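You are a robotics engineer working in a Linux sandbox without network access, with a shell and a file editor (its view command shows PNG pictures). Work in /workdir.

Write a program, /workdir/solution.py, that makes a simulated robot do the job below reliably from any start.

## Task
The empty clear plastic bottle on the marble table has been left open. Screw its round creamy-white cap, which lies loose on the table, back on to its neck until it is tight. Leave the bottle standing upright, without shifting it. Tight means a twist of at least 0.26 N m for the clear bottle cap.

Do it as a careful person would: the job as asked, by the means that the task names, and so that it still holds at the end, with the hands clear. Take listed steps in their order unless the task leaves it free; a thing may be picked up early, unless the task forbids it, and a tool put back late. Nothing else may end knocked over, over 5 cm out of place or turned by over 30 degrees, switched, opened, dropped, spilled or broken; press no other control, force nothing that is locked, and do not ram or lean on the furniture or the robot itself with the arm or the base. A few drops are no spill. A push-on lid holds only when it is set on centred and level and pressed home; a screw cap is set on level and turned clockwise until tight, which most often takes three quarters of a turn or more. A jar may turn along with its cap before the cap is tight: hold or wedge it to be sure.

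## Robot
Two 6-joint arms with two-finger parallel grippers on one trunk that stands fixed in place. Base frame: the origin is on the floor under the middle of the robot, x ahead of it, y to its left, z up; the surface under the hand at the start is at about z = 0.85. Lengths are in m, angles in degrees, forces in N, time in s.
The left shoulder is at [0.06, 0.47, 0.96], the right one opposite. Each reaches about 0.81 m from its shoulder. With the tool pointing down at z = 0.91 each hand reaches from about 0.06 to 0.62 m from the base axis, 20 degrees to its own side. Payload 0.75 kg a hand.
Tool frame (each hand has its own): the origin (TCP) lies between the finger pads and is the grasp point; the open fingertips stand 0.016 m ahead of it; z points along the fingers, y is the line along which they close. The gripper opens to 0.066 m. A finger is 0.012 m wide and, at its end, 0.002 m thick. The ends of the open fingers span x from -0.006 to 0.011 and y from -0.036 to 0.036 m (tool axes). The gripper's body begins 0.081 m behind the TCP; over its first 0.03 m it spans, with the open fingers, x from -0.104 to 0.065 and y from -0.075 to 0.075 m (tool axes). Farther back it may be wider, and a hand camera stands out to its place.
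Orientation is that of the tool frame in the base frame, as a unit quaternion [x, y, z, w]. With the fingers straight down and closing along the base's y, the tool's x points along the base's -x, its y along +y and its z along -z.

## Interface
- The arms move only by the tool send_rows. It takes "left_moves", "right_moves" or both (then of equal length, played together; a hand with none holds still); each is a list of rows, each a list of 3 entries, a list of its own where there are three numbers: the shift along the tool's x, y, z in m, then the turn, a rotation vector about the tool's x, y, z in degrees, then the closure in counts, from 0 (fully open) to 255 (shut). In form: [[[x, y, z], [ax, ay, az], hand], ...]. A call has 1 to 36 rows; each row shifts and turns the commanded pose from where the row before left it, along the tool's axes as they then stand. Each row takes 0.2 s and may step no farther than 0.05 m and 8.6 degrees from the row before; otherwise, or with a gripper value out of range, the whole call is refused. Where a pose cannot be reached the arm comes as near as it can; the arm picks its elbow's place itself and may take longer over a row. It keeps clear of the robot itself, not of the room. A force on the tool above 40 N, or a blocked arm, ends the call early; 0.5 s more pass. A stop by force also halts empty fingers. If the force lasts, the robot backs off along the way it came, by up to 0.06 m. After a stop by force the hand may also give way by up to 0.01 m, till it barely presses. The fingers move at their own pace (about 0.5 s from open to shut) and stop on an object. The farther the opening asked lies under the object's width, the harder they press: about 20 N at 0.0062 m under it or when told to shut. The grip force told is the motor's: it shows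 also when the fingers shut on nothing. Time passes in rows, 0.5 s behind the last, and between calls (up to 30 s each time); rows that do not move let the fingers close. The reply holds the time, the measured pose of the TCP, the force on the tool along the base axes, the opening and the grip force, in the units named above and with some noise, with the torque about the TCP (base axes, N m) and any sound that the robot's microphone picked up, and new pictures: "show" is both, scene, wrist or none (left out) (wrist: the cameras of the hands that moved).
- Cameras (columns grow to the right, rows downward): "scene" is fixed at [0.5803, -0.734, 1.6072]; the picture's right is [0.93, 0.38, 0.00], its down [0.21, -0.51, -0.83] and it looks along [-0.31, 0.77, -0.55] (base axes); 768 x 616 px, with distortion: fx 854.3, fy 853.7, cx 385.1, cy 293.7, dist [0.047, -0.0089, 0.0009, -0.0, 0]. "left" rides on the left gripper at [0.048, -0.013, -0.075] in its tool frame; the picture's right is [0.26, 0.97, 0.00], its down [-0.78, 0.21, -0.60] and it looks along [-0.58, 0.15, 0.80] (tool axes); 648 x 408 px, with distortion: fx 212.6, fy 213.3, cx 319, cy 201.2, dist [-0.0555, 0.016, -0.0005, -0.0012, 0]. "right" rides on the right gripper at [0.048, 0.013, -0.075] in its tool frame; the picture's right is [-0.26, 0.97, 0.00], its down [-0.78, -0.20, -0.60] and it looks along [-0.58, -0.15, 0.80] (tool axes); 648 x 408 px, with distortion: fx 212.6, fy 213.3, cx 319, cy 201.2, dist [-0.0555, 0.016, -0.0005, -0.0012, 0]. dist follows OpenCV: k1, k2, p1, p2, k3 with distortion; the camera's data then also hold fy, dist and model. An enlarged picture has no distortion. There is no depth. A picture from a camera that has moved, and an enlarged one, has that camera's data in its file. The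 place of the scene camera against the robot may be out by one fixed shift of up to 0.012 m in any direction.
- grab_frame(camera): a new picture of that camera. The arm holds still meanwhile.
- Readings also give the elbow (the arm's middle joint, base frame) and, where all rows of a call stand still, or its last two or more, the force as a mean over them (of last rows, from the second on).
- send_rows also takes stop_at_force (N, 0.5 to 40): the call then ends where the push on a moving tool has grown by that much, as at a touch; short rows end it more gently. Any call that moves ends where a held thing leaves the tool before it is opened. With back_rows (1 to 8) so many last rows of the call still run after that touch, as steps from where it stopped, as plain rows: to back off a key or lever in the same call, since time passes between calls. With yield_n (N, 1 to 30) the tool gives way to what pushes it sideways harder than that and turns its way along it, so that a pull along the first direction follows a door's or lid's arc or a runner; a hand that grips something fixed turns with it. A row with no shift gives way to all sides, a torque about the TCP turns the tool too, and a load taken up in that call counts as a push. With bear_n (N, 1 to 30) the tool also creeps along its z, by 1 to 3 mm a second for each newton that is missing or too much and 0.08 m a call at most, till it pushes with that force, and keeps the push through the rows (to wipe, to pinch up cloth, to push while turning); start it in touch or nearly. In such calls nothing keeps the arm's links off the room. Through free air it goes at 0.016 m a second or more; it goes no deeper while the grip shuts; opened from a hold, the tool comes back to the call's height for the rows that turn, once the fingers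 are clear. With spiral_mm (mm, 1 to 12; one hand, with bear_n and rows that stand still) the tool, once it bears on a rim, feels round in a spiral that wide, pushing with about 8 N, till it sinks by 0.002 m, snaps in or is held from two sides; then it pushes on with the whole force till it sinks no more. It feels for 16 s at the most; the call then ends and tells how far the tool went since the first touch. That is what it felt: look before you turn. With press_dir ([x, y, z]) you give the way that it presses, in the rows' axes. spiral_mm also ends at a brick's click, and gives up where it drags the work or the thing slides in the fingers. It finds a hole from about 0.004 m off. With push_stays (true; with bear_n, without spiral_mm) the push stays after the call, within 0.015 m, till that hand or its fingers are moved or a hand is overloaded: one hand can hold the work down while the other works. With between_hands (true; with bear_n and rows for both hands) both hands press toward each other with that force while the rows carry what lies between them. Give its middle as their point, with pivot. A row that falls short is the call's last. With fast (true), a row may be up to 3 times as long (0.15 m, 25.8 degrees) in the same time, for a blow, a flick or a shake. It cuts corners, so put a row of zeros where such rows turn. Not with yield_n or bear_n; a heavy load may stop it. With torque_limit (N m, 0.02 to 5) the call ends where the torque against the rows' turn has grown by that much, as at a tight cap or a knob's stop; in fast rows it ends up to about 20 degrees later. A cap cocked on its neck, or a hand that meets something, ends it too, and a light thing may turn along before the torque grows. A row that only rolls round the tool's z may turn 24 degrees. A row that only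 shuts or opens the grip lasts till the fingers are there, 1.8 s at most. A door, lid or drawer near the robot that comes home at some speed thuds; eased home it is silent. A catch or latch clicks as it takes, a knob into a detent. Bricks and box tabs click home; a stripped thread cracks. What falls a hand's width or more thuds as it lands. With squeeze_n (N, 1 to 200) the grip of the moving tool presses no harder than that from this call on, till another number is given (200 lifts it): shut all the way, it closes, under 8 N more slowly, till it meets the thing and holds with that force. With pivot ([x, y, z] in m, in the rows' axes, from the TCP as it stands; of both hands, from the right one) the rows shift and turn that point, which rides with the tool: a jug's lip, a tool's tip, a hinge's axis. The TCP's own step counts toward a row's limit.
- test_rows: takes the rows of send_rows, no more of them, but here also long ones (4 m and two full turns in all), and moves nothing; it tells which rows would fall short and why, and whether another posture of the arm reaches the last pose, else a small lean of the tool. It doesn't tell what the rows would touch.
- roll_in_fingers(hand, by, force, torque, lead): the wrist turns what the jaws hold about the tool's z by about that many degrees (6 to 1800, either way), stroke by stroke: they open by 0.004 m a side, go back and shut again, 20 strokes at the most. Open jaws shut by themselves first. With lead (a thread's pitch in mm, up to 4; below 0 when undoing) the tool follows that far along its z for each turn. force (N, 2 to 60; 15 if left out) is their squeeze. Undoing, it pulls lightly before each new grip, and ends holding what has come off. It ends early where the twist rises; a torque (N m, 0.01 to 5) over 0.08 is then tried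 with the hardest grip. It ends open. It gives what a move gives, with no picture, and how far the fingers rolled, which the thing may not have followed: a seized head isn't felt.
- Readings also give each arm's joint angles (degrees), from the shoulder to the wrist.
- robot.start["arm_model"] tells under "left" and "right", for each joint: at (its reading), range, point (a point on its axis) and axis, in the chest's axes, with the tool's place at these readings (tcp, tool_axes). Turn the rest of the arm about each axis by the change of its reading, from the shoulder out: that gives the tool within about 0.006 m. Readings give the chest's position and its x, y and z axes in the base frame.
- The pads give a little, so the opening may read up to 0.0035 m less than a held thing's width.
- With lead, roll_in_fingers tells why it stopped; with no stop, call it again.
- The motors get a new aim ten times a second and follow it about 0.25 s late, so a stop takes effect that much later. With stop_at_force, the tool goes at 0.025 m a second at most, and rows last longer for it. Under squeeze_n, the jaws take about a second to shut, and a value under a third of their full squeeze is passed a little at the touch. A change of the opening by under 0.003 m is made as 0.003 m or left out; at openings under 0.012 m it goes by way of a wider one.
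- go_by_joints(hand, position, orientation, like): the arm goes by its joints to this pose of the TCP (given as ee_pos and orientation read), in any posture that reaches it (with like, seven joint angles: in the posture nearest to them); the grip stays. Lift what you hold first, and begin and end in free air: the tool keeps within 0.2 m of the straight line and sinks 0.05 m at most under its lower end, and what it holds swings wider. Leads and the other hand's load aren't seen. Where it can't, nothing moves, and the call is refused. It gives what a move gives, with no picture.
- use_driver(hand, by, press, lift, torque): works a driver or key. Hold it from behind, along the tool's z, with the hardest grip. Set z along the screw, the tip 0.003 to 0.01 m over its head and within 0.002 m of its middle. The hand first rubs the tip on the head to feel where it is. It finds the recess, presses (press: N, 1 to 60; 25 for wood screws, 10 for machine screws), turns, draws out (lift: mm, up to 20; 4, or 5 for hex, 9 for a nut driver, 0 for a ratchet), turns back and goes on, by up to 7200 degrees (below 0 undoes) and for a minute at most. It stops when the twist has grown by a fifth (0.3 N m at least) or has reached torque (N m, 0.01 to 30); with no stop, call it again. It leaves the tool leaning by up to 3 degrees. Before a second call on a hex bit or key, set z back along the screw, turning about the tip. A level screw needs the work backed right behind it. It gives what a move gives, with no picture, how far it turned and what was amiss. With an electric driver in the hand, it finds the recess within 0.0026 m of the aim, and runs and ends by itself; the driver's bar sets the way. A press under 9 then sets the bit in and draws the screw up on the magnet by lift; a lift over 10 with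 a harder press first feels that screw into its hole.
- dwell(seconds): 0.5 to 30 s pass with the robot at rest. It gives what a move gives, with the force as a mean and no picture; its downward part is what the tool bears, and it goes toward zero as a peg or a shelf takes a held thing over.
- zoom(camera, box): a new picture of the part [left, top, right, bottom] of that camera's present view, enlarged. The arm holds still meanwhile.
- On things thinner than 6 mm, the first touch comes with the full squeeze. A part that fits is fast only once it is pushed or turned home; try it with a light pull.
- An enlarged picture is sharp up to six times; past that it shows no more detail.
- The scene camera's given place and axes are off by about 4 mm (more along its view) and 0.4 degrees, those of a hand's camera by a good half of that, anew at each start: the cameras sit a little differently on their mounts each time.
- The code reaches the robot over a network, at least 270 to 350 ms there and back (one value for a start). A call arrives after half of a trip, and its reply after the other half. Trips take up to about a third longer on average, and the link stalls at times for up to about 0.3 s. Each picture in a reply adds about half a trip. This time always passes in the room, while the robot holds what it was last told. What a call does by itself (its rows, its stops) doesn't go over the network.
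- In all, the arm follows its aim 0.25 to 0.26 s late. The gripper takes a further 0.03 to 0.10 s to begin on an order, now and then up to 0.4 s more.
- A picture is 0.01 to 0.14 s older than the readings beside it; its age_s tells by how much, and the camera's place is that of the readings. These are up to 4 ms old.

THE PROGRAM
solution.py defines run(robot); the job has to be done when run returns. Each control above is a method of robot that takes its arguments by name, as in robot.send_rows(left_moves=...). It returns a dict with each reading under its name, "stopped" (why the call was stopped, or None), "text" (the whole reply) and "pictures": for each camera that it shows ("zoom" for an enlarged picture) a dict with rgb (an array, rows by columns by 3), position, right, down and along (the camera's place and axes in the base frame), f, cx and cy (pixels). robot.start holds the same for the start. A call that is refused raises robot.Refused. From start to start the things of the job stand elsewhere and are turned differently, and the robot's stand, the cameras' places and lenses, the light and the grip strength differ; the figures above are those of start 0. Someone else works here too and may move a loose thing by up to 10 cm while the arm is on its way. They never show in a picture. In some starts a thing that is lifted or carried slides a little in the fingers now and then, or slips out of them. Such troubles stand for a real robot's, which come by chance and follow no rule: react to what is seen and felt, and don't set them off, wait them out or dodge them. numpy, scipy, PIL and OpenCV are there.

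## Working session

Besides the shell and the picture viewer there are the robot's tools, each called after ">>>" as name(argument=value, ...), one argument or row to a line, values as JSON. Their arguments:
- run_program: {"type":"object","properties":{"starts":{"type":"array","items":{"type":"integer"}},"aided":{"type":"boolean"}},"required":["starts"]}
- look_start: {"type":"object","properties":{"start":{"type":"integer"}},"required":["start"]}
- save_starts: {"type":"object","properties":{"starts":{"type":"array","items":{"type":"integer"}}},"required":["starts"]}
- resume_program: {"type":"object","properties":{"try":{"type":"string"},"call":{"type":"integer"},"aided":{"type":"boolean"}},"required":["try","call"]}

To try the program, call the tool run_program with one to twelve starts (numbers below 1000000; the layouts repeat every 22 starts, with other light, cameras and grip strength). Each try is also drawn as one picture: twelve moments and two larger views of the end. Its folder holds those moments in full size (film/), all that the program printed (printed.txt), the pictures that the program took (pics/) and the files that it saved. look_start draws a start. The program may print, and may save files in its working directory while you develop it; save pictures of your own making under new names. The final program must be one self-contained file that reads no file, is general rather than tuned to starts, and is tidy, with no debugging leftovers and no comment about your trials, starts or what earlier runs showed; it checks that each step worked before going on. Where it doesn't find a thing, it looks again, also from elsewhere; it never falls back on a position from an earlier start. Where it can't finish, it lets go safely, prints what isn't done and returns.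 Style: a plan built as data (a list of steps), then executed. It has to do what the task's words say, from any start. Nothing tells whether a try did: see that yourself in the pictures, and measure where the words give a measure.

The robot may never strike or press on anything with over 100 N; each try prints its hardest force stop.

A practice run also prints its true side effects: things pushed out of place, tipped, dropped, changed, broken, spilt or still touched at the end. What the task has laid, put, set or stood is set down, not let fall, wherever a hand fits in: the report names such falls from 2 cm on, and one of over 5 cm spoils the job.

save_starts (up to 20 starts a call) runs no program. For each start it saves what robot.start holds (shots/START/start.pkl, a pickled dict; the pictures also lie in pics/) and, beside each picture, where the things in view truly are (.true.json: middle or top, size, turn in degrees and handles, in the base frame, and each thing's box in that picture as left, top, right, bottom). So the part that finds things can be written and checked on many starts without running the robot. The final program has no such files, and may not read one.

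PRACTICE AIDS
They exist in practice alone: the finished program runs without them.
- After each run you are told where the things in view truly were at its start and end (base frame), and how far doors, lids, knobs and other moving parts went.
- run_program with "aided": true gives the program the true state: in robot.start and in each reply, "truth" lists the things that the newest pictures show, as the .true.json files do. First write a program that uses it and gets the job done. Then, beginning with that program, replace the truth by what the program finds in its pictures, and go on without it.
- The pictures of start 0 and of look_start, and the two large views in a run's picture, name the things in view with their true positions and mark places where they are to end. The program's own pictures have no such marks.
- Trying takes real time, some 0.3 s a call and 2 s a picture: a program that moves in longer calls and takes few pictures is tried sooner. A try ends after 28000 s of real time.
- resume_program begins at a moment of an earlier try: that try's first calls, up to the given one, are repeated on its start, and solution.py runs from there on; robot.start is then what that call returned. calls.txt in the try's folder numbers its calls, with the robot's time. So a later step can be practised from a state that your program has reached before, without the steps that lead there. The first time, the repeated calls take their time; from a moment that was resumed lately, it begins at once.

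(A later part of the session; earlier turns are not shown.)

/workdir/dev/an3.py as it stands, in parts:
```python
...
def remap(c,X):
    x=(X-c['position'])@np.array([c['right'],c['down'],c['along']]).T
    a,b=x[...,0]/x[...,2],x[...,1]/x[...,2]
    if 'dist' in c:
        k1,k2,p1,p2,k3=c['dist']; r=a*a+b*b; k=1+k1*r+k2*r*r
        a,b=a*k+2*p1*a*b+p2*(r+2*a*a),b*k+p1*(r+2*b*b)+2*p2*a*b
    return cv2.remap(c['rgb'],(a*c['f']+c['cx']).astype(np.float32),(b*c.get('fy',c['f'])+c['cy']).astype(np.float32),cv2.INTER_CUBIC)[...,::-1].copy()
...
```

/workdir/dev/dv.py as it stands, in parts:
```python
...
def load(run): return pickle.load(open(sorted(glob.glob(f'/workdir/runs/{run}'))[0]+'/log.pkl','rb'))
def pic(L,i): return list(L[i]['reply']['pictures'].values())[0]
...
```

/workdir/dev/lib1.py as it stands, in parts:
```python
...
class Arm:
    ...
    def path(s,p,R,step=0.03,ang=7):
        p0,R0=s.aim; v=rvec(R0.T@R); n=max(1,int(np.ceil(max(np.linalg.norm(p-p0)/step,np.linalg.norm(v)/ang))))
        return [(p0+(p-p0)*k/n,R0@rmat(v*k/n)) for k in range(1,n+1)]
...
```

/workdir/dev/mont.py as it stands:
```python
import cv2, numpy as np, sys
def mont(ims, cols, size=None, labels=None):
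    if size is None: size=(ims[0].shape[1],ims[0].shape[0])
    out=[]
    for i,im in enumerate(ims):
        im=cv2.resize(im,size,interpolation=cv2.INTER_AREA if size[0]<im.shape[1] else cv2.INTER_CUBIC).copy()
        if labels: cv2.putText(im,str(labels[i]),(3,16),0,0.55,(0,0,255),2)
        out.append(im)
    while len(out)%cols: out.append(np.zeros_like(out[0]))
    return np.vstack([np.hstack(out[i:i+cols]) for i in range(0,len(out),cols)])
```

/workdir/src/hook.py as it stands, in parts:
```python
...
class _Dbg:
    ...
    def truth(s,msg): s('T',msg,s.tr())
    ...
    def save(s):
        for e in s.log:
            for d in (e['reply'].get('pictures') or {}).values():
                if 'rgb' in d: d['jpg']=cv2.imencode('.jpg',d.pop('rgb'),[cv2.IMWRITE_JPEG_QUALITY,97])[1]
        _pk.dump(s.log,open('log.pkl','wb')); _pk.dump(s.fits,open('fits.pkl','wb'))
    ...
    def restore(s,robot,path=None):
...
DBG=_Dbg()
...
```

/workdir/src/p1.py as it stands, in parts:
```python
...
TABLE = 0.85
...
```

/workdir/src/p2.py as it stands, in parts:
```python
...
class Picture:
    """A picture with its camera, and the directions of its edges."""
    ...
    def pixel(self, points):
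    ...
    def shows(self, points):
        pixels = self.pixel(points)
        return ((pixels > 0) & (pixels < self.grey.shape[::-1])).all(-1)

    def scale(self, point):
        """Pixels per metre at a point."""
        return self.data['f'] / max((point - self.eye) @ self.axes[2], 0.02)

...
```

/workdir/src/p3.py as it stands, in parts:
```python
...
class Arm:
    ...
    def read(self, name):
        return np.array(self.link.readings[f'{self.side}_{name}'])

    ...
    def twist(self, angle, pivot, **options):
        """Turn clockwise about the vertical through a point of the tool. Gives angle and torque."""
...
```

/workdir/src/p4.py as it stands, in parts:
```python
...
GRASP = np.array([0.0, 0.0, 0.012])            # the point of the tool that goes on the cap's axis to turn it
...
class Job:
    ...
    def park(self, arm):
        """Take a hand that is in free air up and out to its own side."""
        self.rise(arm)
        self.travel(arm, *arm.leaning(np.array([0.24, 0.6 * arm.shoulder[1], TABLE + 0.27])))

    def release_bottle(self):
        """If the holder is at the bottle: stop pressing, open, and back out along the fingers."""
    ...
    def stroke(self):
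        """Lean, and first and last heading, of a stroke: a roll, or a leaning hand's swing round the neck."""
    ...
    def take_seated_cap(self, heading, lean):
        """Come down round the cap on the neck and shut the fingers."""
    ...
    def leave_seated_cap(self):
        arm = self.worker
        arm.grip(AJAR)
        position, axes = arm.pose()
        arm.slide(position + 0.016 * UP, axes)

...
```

View /workdir/view/a.png

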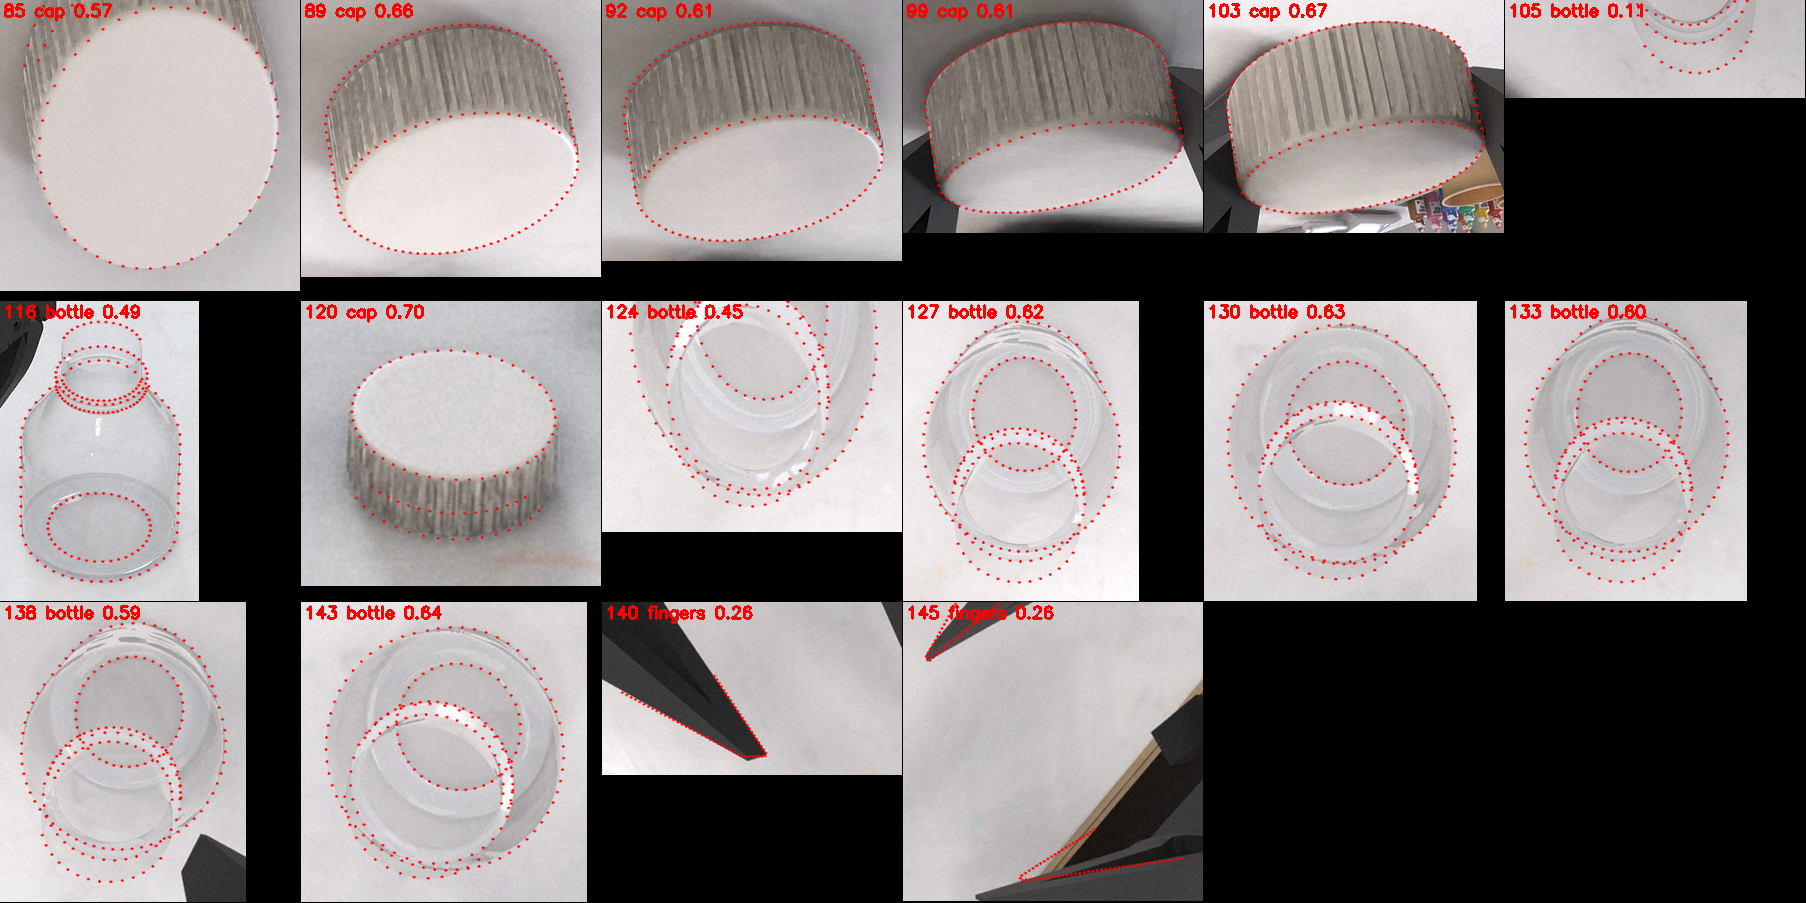

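```bash
cd /workdir; for d in runs/028* runs/029* runs/026*; do echo -n "${d#runs/} "; grep ' carried ' $d/log.txt | sed 's/.*carried \[//; s/\].*\[/ /; s/\]//' | awk '{printf "(%.0f,%.0f|%.0f) ", $1*1000,$3*1000,$4}' | cut -c1-110; echo; done 2>/dev/null | grep -v '^$'; grep -n -A32 "def better_place" dev/p4_staged.py; grep -n -A22 "def move_cap" dev/p4_staged.py; cat dev/mc.py
```

```text
028_start18 (2,7|-16) (2,8|-16) (2,7|-16) (2,7|-16) (2,7|-16) (3,8|-15) (2,8|-16) (2,8|-18) 
028_start4 (2,11|-3) (2,11|-3) (2,11|-3) (2,12|-3) (2,12|-3) (2,12|-3) (2,12|-4) 
028_start6 (4,8|-23) (4,8|-22) (4,8|-22) (4,8|-22) (4,8|-22) (4,8|-22) (4,9|-22) (4,8|-25) 
028_start7 (4,3|-15) (4,3|-16) (4,3|-16) (4,2|-16) (4,3|-15) (4,3|-16) (4,2|-17) 
028_start8 
028_start9 (3,10|-28) (3,10|-28) (3,10|-28) (3,10|-28) (3,10|-28) (3,10|-28) (2,10|-29) 
029_start0 (2,4|-4) (2,4|-3) (2,5|-3) (2,4|-4) (2,4|-3) (2,4|-3) (2,5|-3) (2,4|-3) 
029_start10 (-1,4|-13) (-1,4|-13) (-1,5|-13) (-1,4|-13) (-1,5|-13) (-1,5|-13) (-1,5|-13) (-1,5|-14) 
029_start11 (6,0|-10) (6,1|-11) (6,0|-11) (6,0|-11) (6,1|-11) (6,1|-11) (6,1|-11) (6,1|-13) 
029_start12 (1,7|-7) (1,8|-6) (1,8|-6) (1,8|-5) (0,7|-5) (1,8|-5) (1,8|-5) (1,8|-5) 
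029_start13 (6,12|-23) (7,11|-23) (6,12|-23) (6,11|-23) (6,11|-23) (7,12|-23) (7,12|-23) (6,12|-25) 
029_start14 (1,4|-25) (1,4|-25) (1,4|-25) (1,3|-24) (1,4|-25) (1,4|-24) (1,4|-26) 
029_start15 
029_start17 (5,9|-17) (5,9|-18) (5,9|-18) (5,9|-18) (5,9|-18) (5,9|-18) (5,9|-20) 
029_start19 (1,10|-13) (0,10|-12) (1,10|-13) (1,11|-12) (1,10|-13) (1,11|-11) (1,10|-14) 
029_start20 (4,9|-42) (4,9|-41) (5,4|-16) (5,5|-15) (5,5|-16) (5,5|-16) (5,5|-16) (5,4|-16) (5,5|-16) (5,4|-18) 
029_start21 
029_start8 (4,6|-15) (4,6|-15) (4,6|-14) (3,6|-14) (4,6|-15) (4,6|-15) (4,6|-17) 
026_start16 (4,18|-15) (2,10|-1) (1,10|-1) (2,10|-1) (2,10|-1) (2,10|-4) 
026_start18 (3,15|-29) 
026_start2 (1,14|-27) (0,14|-27) (0,15|-27) (-0,14|-27) (1,15|-27) (0,14|-29) 
026_start3 (2,10|-19) (-0,10|-2) (-0,13|-0) (-0,14|-0) (-0,14|-0) (-1,13|-5) 
026_start4 (2,10|-3) (3,11|-3) (2,11|-3) (2,12|-3) (3,11|-6) (2,11|-7) 
026_start5 (2,11|-8) (2,13|-6) (2,12|-9) (2,12|-8) (2,12|-8) 
313:    def better_place(self):
314-        """Where the cap is awkward to fetch beside the holder: a hand to move it with, and the place."""
315-        cost = self.share_out(self.cap)
316-        DBG('direct', cost, self.worker.side)  #DBG
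317-        if cost < 45:
318-            return None
319-        moves = [(cost, None)]
320-        fetches = [(arm, grasp) for arm in self.arms if (grasp := self.best_grasp(arm, self.cap, LEANS, 0.008))]
321-        for place in (np.array([x, y, TABLE]) for x in (0.33, 0.38) for y in np.arange(-0.3, 0.31, 0.05)):
322-            if 0.13 < length(place - self.bottle) < 0.24:
323-                cost = self.share_out(place)
324-                for arm, (effort, _, lean) in fetches:
325-                    if self.best_grasp(arm, place, [lean], 0.024):
326-                        moves.append((cost + 15 + 0.7 * effort, (arm, place)))
327-        DBG('moves', min(moves, key=lambda move: move[0]))  #DBG
328-        return min(moves, key=lambda move: move[0])[1]
329-
330-    def roll_range(self):
331-        """The rolls that keep the working hand's camera mount away from the holder's."""
332-        return (-165, -5) if self.worker.side == 'left' else (5, 165)
333-
334-    def stroke(self):
335-        """Lean, and first and last heading, of a stroke: a roll, or a leaning hand's swing round the neck."""
336-        arm, above = self.worker, self.bottle + (CAP_SEAT + 0.016) * UP
337-        for lean in range(0, 50, 2):
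338-            ends = arm.heading(above) - np.array((-40, 40) if lean else self.roll_range())
339-            if all(arm.reaches(*grasp_pose(above, heading, lean)) for heading in ends):
340-                return lean, *ends
341-        return None
342-
343-    def take_seated_cap(self, heading, lean):
344-        """Come down round the cap on the neck and shut the fingers."""
345-        arm = self.worker
374:    def move_cap(self):
375-        move = self.better_place()
376-        if move is None:
377-            return
378-        arm, place = move
379-        self.worker, self.holder = self.arms if arm is self.arms[0] else self.arms[::-1]
380-        self.survey_bottle()
381-        self.find_cap()
382-        leans = [lean for lean in LEANS if arm.reaches(*pinch_pose(place, arm.heading(place), lean))]
383-        grasp = self.best_grasp(arm, self.cap, leans, 0.005)
384-        setting = grasp and self.best_grasp(arm, place, grasp[2:], 0.012)
385-        if not setting:
386-            raise Failed(f'the {arm.side} hand cannot move the cap')
387-        self.take_cap(*grasp[1:])
388-        self.cap, self.rest = place, pinch_pose(place, *setting[1:])
389-        self.put_cap_down()
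390-        self.park(arm)
391-
392-    def choose_hands(self):
393-        cost = self.share_out(self.cap)
394-        DBG('hands', cost, self.worker.side)  #DBG
395-        if cost == np.inf:
396-            raise Failed('neither hand can get at the cap while the other holds the bottle')
from dv import *
import json
for f in 'p1 p2 p3 p4'.split(): exec(open(f'src/{f}.py').read())
class D:
    def __call__(s,*a): s.last=a
DBG=D()
class R: pass
lay={}
for d in glob.glob('shots/*'):
    n=int(d.split('/')[1]); T=json.load(open(d+'/pics/000_scene.true.json')); T=T if isinstance(T,list) else T.get('things',T)
    g={o['name']:np.array(o['centre']) for o in T}; lay.setdefault(n%22,(g['clear bottle']*[1,1,0]+[0,0,.85],g['clear bottle cap']*[1,1,0]+[0,0,.85]))
r=R(); r.start=pickle.load(open('shots/3/start.pkl','rb')); job=Job(r); rng=np.random.default_rng(int(sys.argv[1]))
def go(b,c):
    job.bottle,job.cap=b,c; x=job.share_out(c); w=job.worker.side; l=job.stroke()
    return ('direct' if x<60 else 'bad'),float(np.round(x)),w,l and l[0],np.round(job.working_grasp(c,.008) or 0).tolist()
if sys.argv[1]=='0':
    for n in sorted(lay): t=time.time(); print(n,lay[n][0][:2],lay[n][1][:2],go(*lay[n]),round(time.time()-t,1))
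else:
    N=0;bad=[];costs=[]
    while N<int(sys.argv[2]):
        b,c=[v.copy() for v in lay[rng.integers(22)]]; a=rng.uniform(0,6.283); v=rng.uniform(.04,.1)*np.array([np.cos(a),np.sin(a),0]); k=rng.integers(2)
        if k: b+=v
        else: c+=v
        if length(b-c)<0.075 or b[0]<0.25 or b[0]>0.47 or c[0]>0.54: continue
        N+=1; x=go(b,c)
        if x[0]!='direct': print(k,b[:2],c[:2],round(length(b-c),3),x)
        else: costs.append(x[1])
    print(np.percentile(costs,[10,50,75,90,99]))
```

```bash
cd /workdir; grep -n "KEEP k1[01]" runs/029_start0/log.txt runs/029_start11/log.txt; cat > src/x4.py <<'E'
def run(robot):
    job=DBG.restore(robot); arm=job.worker
    try:
        job.release_bottle(); job.park(job.holder); DBG.truth('holder gone')
        lean,first,last=job.stroke(); turned=0
        for k in range(3):
            job.take_seated_cap(first,lean); left=first-last
            while left>3 and turned<330:
                N=8 if turned<200 else 25
                a,t=arm.twist(min(left,24) if turned<230 else 6,GRASP,bear_n=N)
                left-=max(a,2); turned+=a
                DBG.truth(f'turned {turned:.0f} N {N} torque {t:.2f} F {arm.read("contact_force")}')
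                if t>0.45: break
            job.leave_seated_cap(); DBG.truth('left')
            if turned>=330 or t>0.45: break
    except Failed as e: print('FAILED',e)
    finally: DBG.save()
E
dev/mk x4
```

```text
runs/029_start0/log.txt:114:[115] KEEP k10
runs/029_start0/log.txt:147:[153] KEEP k11
runs/029_start11/log.txt:119:[122] KEEP k10
runs/029_start11/log.txt:148:[156] KEEP k11
1231 solution.py
```

>>> resume_program(
  try="029_start0",
  call=115,
  aided=true,
)

```text
start 0: the program crashed; ended at 158 s after 0 calls; force stops 0; side effects: clear bottle is still touched; picture: runs/030_start0/film.png
truly, at the start (base frame, m): clear bottle middle [0.27, 0.092, 0.906], turned -170.0 degrees; clear bottle cap middle [0.47, 0.06, 0.858], turned -90.0 degrees; scale tare button middle [0.544, 0.115, 0.869], slid to -0.0 (shut 0.0, open 0.002); steel plate middle [0.583, -0.153, 0.864], turned -90.0 degrees; steel plate middle [0.583, -0.152, 0.86], turned -90.0 degrees; clean paper cup middle [0.55, 0.35, 0.892], turned -80.0 degrees; clean paper cup middle [0.54, 0.445, 0.892], turned -125.0 degrees; mint-stained paper cup middle [0.544, -0.316, 0.892], turned -90.0 degrees; scale middle [0.63, 0.17, 0.859], turned -90.0 degrees
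truly, at the end (base frame, m): clear bottle middle [0.272, 0.094, 0.906], turned -170.0 degrees; clear bottle cap middle [0.273, 0.094, 0.96], turned -104.0 degrees; scale tare button middle [0.544, 0.115, 0.869], slid to -0.0 (shut 0.0, open 0.002); scale middle [0.63, 0.17, 0.859], turned -90.0 degrees; clean paper cup middle [0.55, 0.35, 0.892], turned -80.0 degrees; steel plate middle [0.583, -0.153, 0.864], turned -90.0 degrees; steel plate middle [0.583, -0.152, 0.86], turned -90.0 degrees; clean paper cup middle [0.54, 0.445, 0.892], turned -125.0 degrees
truly, parts that move: scale tare button slides from 0 (shut) to 2 (open) mm: -0 at the start, -0 to -0 on the way, -0 at the end
/workdir/runs/029_start0/k10.pkl 0.0
Traceback (most recent call last):
  File "solution.py", line 1216, in run
    job=DBG.restore(robot); arm=job.worker
  File "solution.py", line 1206, in restore
    job.__dict__.update({k:(Fit(*v[1:]) if isinstance(v,tuple) and v and v[0]=='Fit' else v) for k,v in d['job'].items()})
                                                                         ^^^^^^^^^^^
ValueError: The truth value of an array with more than one element is ambiguous. Use a.any() or a.all()
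```

```bash
cd /workdir; sed -i "s/isinstance(v,tuple) and v and v\[0\]=='Fit'/isinstance(v,tuple) and v and isinstance(v[0],str)/" src/hook.py; dev/mk x4
```

```text
1231 solution.py
```

>>> resume_program(
  try="029_start0",
  call=115,
  aided=true,
)

```text
start 0: the program ran to its end; ended at 264 s after 64 calls; force stops 1, the hardest at 40 N; side effects: none; picture: runs/031_start0/film.png
truly, at the start (base frame, m): clear bottle middle [0.27, 0.092, 0.906], turned -170.0 degrees; clear bottle cap middle [0.47, 0.06, 0.858], turned -90.0 degrees; scale tare button middle [0.544, 0.115, 0.869], slid to -0.0 (shut 0.0, open 0.002); steel plate middle [0.583, -0.153, 0.864], turned -90.0 degrees; steel plate middle [0.583, -0.152, 0.86], turned -90.0 degrees; clean paper cup middle [0.55, 0.35, 0.892], turned -80.0 degrees; clean paper cup middle [0.54, 0.445, 0.892], turned -125.0 degrees; mint-stained paper cup middle [0.544, -0.316, 0.892], turned -90.0 degrees; scale middle [0.63, 0.17, 0.859], turned -90.0 degrees
truly, at the end (base frame, m): clear bottle middle [0.277, 0.086, 0.906], turned 135.0 degrees; clear bottle cap middle [0.277, 0.086, 0.957], turned -62.0 degrees; scale tare button middle [0.544, 0.115, 0.869], slid to -0.0 (shut 0.0, open 0.002); scale middle [0.63, 0.17, 0.859], turned -90.0 degrees; mint-stained paper cup middle [0.544, -0.316, 0.892], turned -90.0 degrees; clean paper cup middle [0.55, 0.35, 0.892], turned -80.0 degrees; steel plate middle [0.583, -0.153, 0.864], turned -90.0 degrees; steel plate middle [0.583, -0.152, 0.86], turned -90.0 degrees
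truly, parts that move: scale tare button slides from 0 (shut) to 2 (open) mm: -0 at the start, -0 to -0 on the way, -0 at the end
/workdir/runs/029_start0/k10.pkl 0.0
```

```bash
cd /workdir; dev/lg 031 | grep -v settle | cut -c1-200
```

```text
runs/031_start0
[116] T unload [0.2819 0.0938 0.9307] [-1.4 1.7 4.7] tle[0.272, 0.094, 0.906] y-170.0 t0 cap[0.273, 0.094, 0.96] y-104.0 t0
[117] T unload [0.282 0.0939 0.9307] [0.8 3.6 3.1] tle[0.272, 0.094, 0.906] y-170.0 t0 cap[0.273, 0.094, 0.96] y-104.0 t0
[118] T unload [0.2821 0.0938 0.9308] [ 4.4 10.3 -1.7] tle[0.272, 0.094, 0.906] y-170.0 t0 cap[0.273, 0.094, 0.96] y-104.0 t0
[119] T holder open [0.2826 0.0915 0.9266] [0.5 6. 0.4] tle[0.272, 0.094, 0.906] y-170.0 t0 cap[0.273, 0.094, 0.96] y-104.0 t0
[121] T holder up [0.2841 0.0925 0.9394] [ 5.2 8.2 -5.5] tle[0.273, 0.094, 0.906] y-170.0 t0 cap[0.273, 0.094, 0.96] y-104.0 t0
[124] travel right 0 [0.048 0.044 0.202]
[125] by joints [ 43.6406 -17.893 97.2173 3.4794 100.4459 -5.337 ] [ 43.8354 -16.5127 98.1043 3.2915 100.0949 -5.1178] 176.0
[125] T holder gone tle[0.273, 0.094, 0.906] y-170.0 t0 cap[0.273, 0.094, 0.96] y-104.0 t0
[128] fit cap left 0.54 [0.2735 0.0955 0.9563] [0.8 1.9] [0.6 1.8 4.3]
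[130] T before regrip tle[0.273, 0.094, 0.906] y-170.0 t0 cap[0.273, 0.094, 0.96] y-104.0 t0
[132] T turned 24 N 8 torque 0.06 F [ 3.4 -4.6 11. ] tle[0.275, 0.093, 0.906] y-173.0 t0 cap[0.274, 0.093, 0.96] y-128.0 t0
[133] T turned 48 N 8 torque 0.03 F [ 5. -9.1 15.8] tle[0.274, 0.092, 0.906] y-175.0 t0 cap[0.274, 0.092, 0.96] y-152.0 t1
[134] T turned 72 N 8 torque 0.05 F [ 0.4 -2.4 12.5] tle[0.274, 0.092, 0.906] y-177.0 t1 cap[0.274, 0.092, 0.96] y-176.0 t1
[135] T turned 96 N 8 torque 0.11 F [-1.7 0.6 14.7] tle[0.274, 0.091, 0.906] y-179.0 t1 cap[0.273, 0.092, 0.96] y160.0 t1
[136] T turned 120 N 8 torque 0.07 F [ 1.9 -7.8 21.3] tle[0.274, 0.091, 0.906] y-179.0 t0 cap[0.274, 0.091, 0.959] y136.0 t0
[137] T turned 144 N 8 torque 0.06 F [ 0.1 -0.7 20.4] tle[0.273, 0.091, 0.906] y-180.0 t0 cap[0.273, 0.091, 0.959] y112.0 t0
[138] T turned 160 N 8 torque 0.08 F [-2.5 0.9 17.8] tle[0.273, 0.091, 0.906] y-180.0 t0 cap[0.273, 0.091, 0.959] y97.0 t0
[140] T left tle[0.273, 0.091, 0.906] y-180.0 t0 cap[0.273, 0.091, 0.959] y97.0 t0
[143] fit cap left 0.55 [0.2741 0.0922 0.9552] [-0.7 1.6] [1. 1.4 4.2]
[147] T before regrip tle[0.273, 0.091, 0.906] y-180.0 t0 cap[0.273, 0.091, 0.959] y97.0 t0
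[149] T turned 183 N 8 torque 0.12 F [ 6.9 -11. 16.4] tle[0.274, 0.09, 0.906] y174.0 t0 cap[0.274, 0.09, 0.958] y73.0 t0
[150] T turned 207 N 8 torque 0.07 F [ 5.9 -11.5 18.4] tle[0.274, 0.09, 0.906] y174.0 t0 cap[0.274, 0.089, 0.958] y49.0 t0
[151] T turned 231 N 25 torque 0.08 F [ 2.8 -5.8 32.1] tle[0.275, 0.088, 0.906] y173.0 t1 cap[0.275, 0.088, 0.958] y25.0 t1
[152] T turned 237 N 25 torque 0.03 F [ 3. -6.2 29. ] tle[0.275, 0.088, 0.906] y173.0 t0 cap[0.275, 0.088, 0.958] y19.0 t0
[153] T turned 243 N 25 torque 0.07 F [-0.1 -0.2 26.8] tle[0.275, 0.088, 0.906] y173.0 t0 cap[0.275, 0.087, 0.958] y14.0 t0
[154] T turned 249 N 25 torque 0.05 F [ 2.2 -5.3 33.2] tle[0.275, 0.087, 0.906] y173.0 t1 cap[0.275, 0.087, 0.958] y8.0 t0
[155] T turned 255 N 25 torque 0.07 F [ 1.7 -5.5 34.4] tle[0.276, 0.087, 0.906] y173.0 t0 cap[0.276, 0.087, 0.957] y2.0 t0
[156] T turned 261 N 25 torque 0.07 F [ 0.2 -2.3 32.4] tle[0.276, 0.087, 0.906] y173.0 t0 cap[0.276, 0.087, 0.957] y-4.0 t0
[157] T turned 267 N 25 torque 0.04 F [-0.5 1.3 34. ] tle[0.276, 0.087, 0.906] y173.0 t0 cap[0.276, 0.086, 0.957] y-10.0 t0
[158] T turned 273 N 25 torque 0.09 F [-5.5 7.9 27.9] tle[0.276, 0.087, 0.906] y173.0 t0 cap[0.276, 0.086, 0.957] y-16.0 t0
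[159] T turned 279 N 25 torque 0.11 F [-2.2 3.5 33.7] tle[0.276, 0.087, 0.906] y172.0 t0 cap[0.276, 0.086, 0.957] y-22.0 t0
[160] T turned 285 N 25 torque 0.03 F [-0.8 -0.6 23.9] tle[0.276, 0.087, 0.906] y174.0 t0 cap[0.276, 0.087, 0.957] y-21.0 t0
[161] T turned 291 N 25 torque 0.29 F [ 1.2 -4.9 35.5] tle[0.275, 0.087, 0.906] y169.0 t0 cap[0.275, 0.087, 0.957] y-26.0 t0
[162] T turned 296 N 25 torque 0.28 F [-6.9 7.2 27.4] tle[0.275, 0.088, 0.906] y165.0 t0 cap[0.275, 0.088, 0.957] y-32.0 t0
[163] T turned 302 N 25 torque 0.33 F [-5.8 5.5 34.6] tle[0.275, 0.088, 0.906] y160.0 t0 cap[0.275, 0.088, 0.957] y-37.0 t0
[164] T turned 308 N 25 torque 0.33 F [-9. 11.8 26.6] tle[0.274, 0.089, 0.906] y157.0 t0 cap[0.274, 0.089, 0.957] y-40.0 t0
[165] T turned 314 N 25 torque 0.41 F [-8.9 13.9 31.1] tle[0.274, 0.089, 0.906] y152.0 t0 cap[0.274, 0.089, 0.957] y-45.0 t0
[166] # send_rows stopped in row 3 (left hand): the force on the tool passed its limit at 40 N (the readings are from after the stop); the commanded pose is now the measured one []
[166] T turned 320 N 25 torque 0.04 F [-3.3 6.1 -0.9] tle[0.275, 0.09, 0.906] y146.0 t1 cap[0.276, 0.09, 0.958] y-51.0 t1
[168] T left tle[0.275, 0.09, 0.906] y146.0 t0 cap[0.275, 0.09, 0.957] y-51.0 t0
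[171] fit cap left 0.58 [0.2755 0.0903 0.954 ] [ 0.9 -0.8] [0.6 0.2 5. ]
[174] T before regrip tle[0.275, 0.09, 0.906] y146.0 t0 cap[0.275, 0.09, 0.957] y-51.0 t0
[176] T turned 326 N 25 torque 0.04 F [ 5.5 -10.1 19.3] tle[0.275, 0.088, 0.906] y140.0 t0 cap[0.275, 0.087, 0.957] y-56.0 t1
[177] T turned 331 N 25 torque 0.17 F [ 5.9 -8.8 28.1] tle[0.277, 0.086, 0.906] y135.0 t1 cap[0.277, 0.085, 0.957] y-62.0 t1
[179] T left tle[0.277, 0.086, 0.906] y135.0 t0 cap[0.277, 0.086, 0.957] y-62.0 t0
```

```bash
cd /workdir; cat > dev/an20.py <<'E'
from dv import *
exec(''.join(open(f'/workdir/src/{p}.py').read() for p in('p1','p2')))
ims=[];lab=[]
xs,ys=np.arange(0.72,0.1,-0.002),np.arange(0.45,-0.45,-0.002)
G=np.stack(np.meshgrid(xs,ys,[TABLE],indexing='ij'),-1)[:,:,0]
for d in sorted(glob.glob('runs/029*')+glob.glob('runs/028*'))[2:18]:
    L=pickle.load(open(d+'/log.pkl','rb')); i=[k for k,e in enumerate(L) if e['name']=='grab_frame' and e['kw']['camera']=='scene'][0]
    data=dict(pic(L,i)); data['rgb']=cv2.imdecode(data['jpg'],1)
    P=Picture(data,np.array(data['position']),np.array([data['right'],data['down'],data['along']]))
    top=cv2.remap(data['rgb'],P.pixel(G),None,cv2.INTER_LINEAR)
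    ims.append(top[...,::-1].copy()); lab.append(d[5:])
cv2.imwrite('view/a.png',mont(ims,4,None,lab))
E
python dev/an20.py; python - <<'E'
import sys; sys.path.insert(0,'/workdir/dev')
from dv import *
s=pickle.load(open('/workdir/shots/3/start.pkl','rb')); m=s['arm_model']['left']
print(np.array(m['point']),m['tcp'],np.array(m['range']),m['at'],s['chest position'],list(s['pictures']))
P=np.array(m['point']); print([np.linalg.norm(P[i+1]-P[i]) for i in range(6)],np.linalg.norm(P[5]-m['tcp']))
E
```

```text
[[ 0.06    0.47   -0.048 ]
 [ 0.06    0.47    0.    ]
 [ 0.06    0.47    0.    ]
 [ 0.1345  0.3375  0.2654]
 [ 0.2317  0.1649  0.2933]
 [ 0.2802  0.0786  0.3073]
 [ 0.2795  0.0798  0.2025]] [0.279, 0.0808, 0.1075] [[-175.  175.]
 [-104.   70.]
 [   0.    0.]
 [   2.  178.]
 [-175.  175.]
 [-105.  126.]
 [-175.  175.]] [60.64, 18.58, 0.0, 63.4, 0.01, 98.76, 60.54] [0.0001, -0.0001, 0.96] ['scene', 'right', 'left']
[np.float64(0.048), np.float64(0.0), np.float64(0.3058490804302017), np.float64(0.20004252048002197), np.float64(0.09997969793913163), np.float64(0.10480920761078198)] 0.19981571509768697
```

View /workdir/view/a.png

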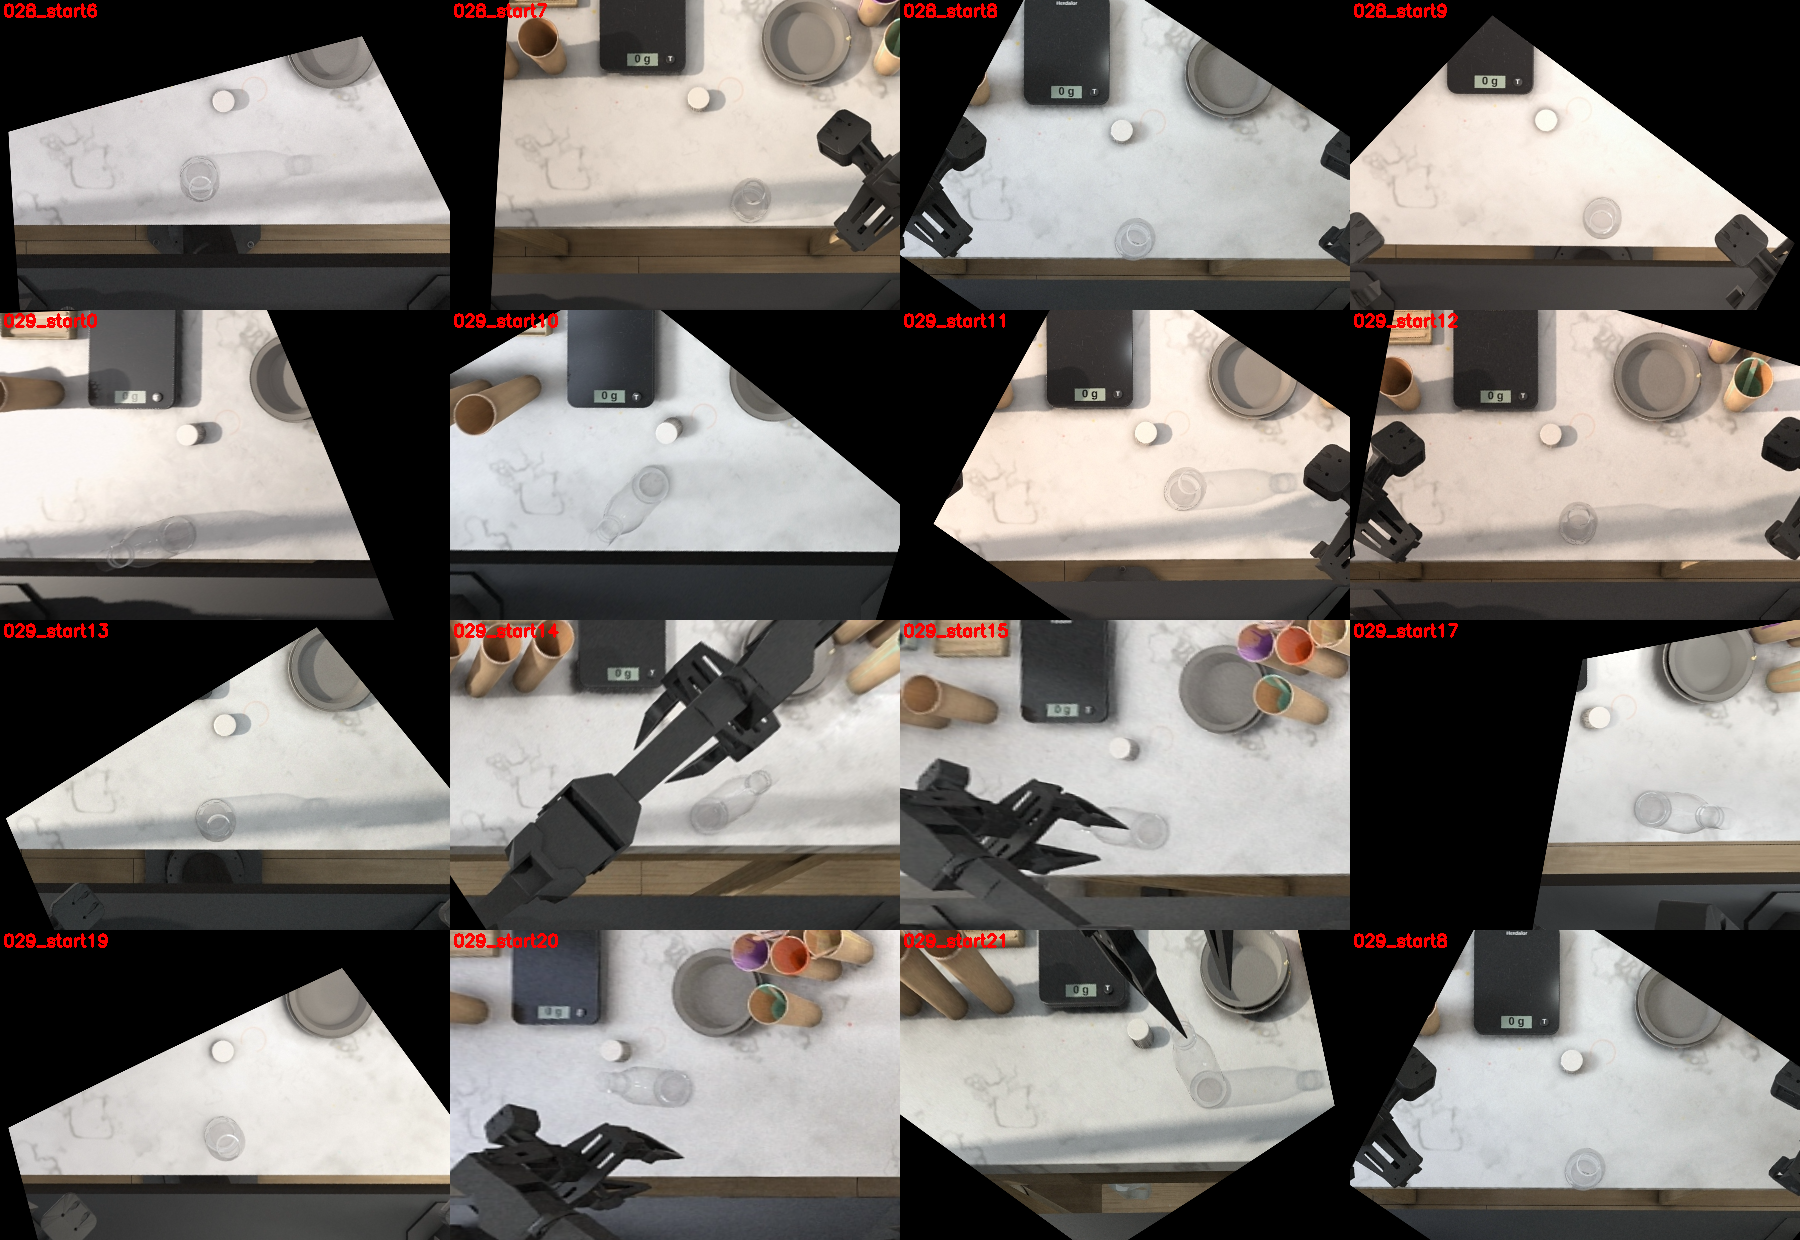

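```bash
cd /workdir; python - <<'E'
import sys; sys.path.insert(0,'/workdir/dev')
from dv import *
exec(''.join(open(f'/workdir/src/{p}.py').read() for p in('p1','p2')))
L=load('026_start18'); ims=[];lab=[]
for i in range(55,len(L)):
    if L[i]['name']!='zoom': continue
    data=dict(pic(L,i)); data['rgb']=cv2.imdecode(data['jpg'],1)
    P=Picture(data,np.array(data['position']),np.array([data['right'],data['down'],data['along']]))
    c=np.array([0.29,-0.31,0.858])
    if P.shows(c):
        u=P.pixel(c); r=int(0.05*P.scale(c)); im=cv2.getRectSubPix(data['rgb'],(2*r,2*r),(float(u[0]),float(u[1])))
        ims.append(cv2.resize(im[...,::-1],(440,440),interpolation=cv2.INTER_CUBIC)); lab.append(f"{i} {L[i]['kw']['camera']}")
print(lab); cv2.imwrite('view/a.png',mont(ims[:8],4,None,lab[:8]))
E
dev/lg 026_start18 | grep -v settle | sed -n '/pick up/,$p' | head -24 | cut -c1-220; cat src/x2.py | head -20
```

```text
['68 right', '72 right', '80 left', '103 scene', '105 scene', '118 right', '122 right', '130 left', '153 scene', '155 scene', '168 right', '172 right', '180 left']
def run(robot):
    job=Job(robot) if 'arm_model' in robot.start else None
    d=_pk.load(open('/workdir/runs/026_start18/log.pkl','rb'))
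    class R: pass
    r=R(); r.start={**d[0]['reply'],**robot.start}
    for n in ('send_rows','grab_frame','zoom','dwell','go_by_joints'): setattr(r,n,getattr(robot,n))
    job=Job(r); arm=job.worker=job.arms[1]; arm.closure=255
    job.carried=Fit(np.array([0.0033,0.0009,0.0152])+0.008*np.array([0.477,0,0.879]),np.array([-0.477,0,-0.879]))
    try:
        for k in range(4):
            job.view_carried(); job.link.call('dwell',seconds=5); DBG.truth('still')
        p,A=arm.pose()
        for k in range(8):
            arm.slide(p+[0,-0.08*(1-k%2),0],A,step=0.04); job.view_carried(); DBG.truth('moved')
    except Failed as e: DBG('FAILED',e); print('FAILED',e)
    finally: DBG.save()
```

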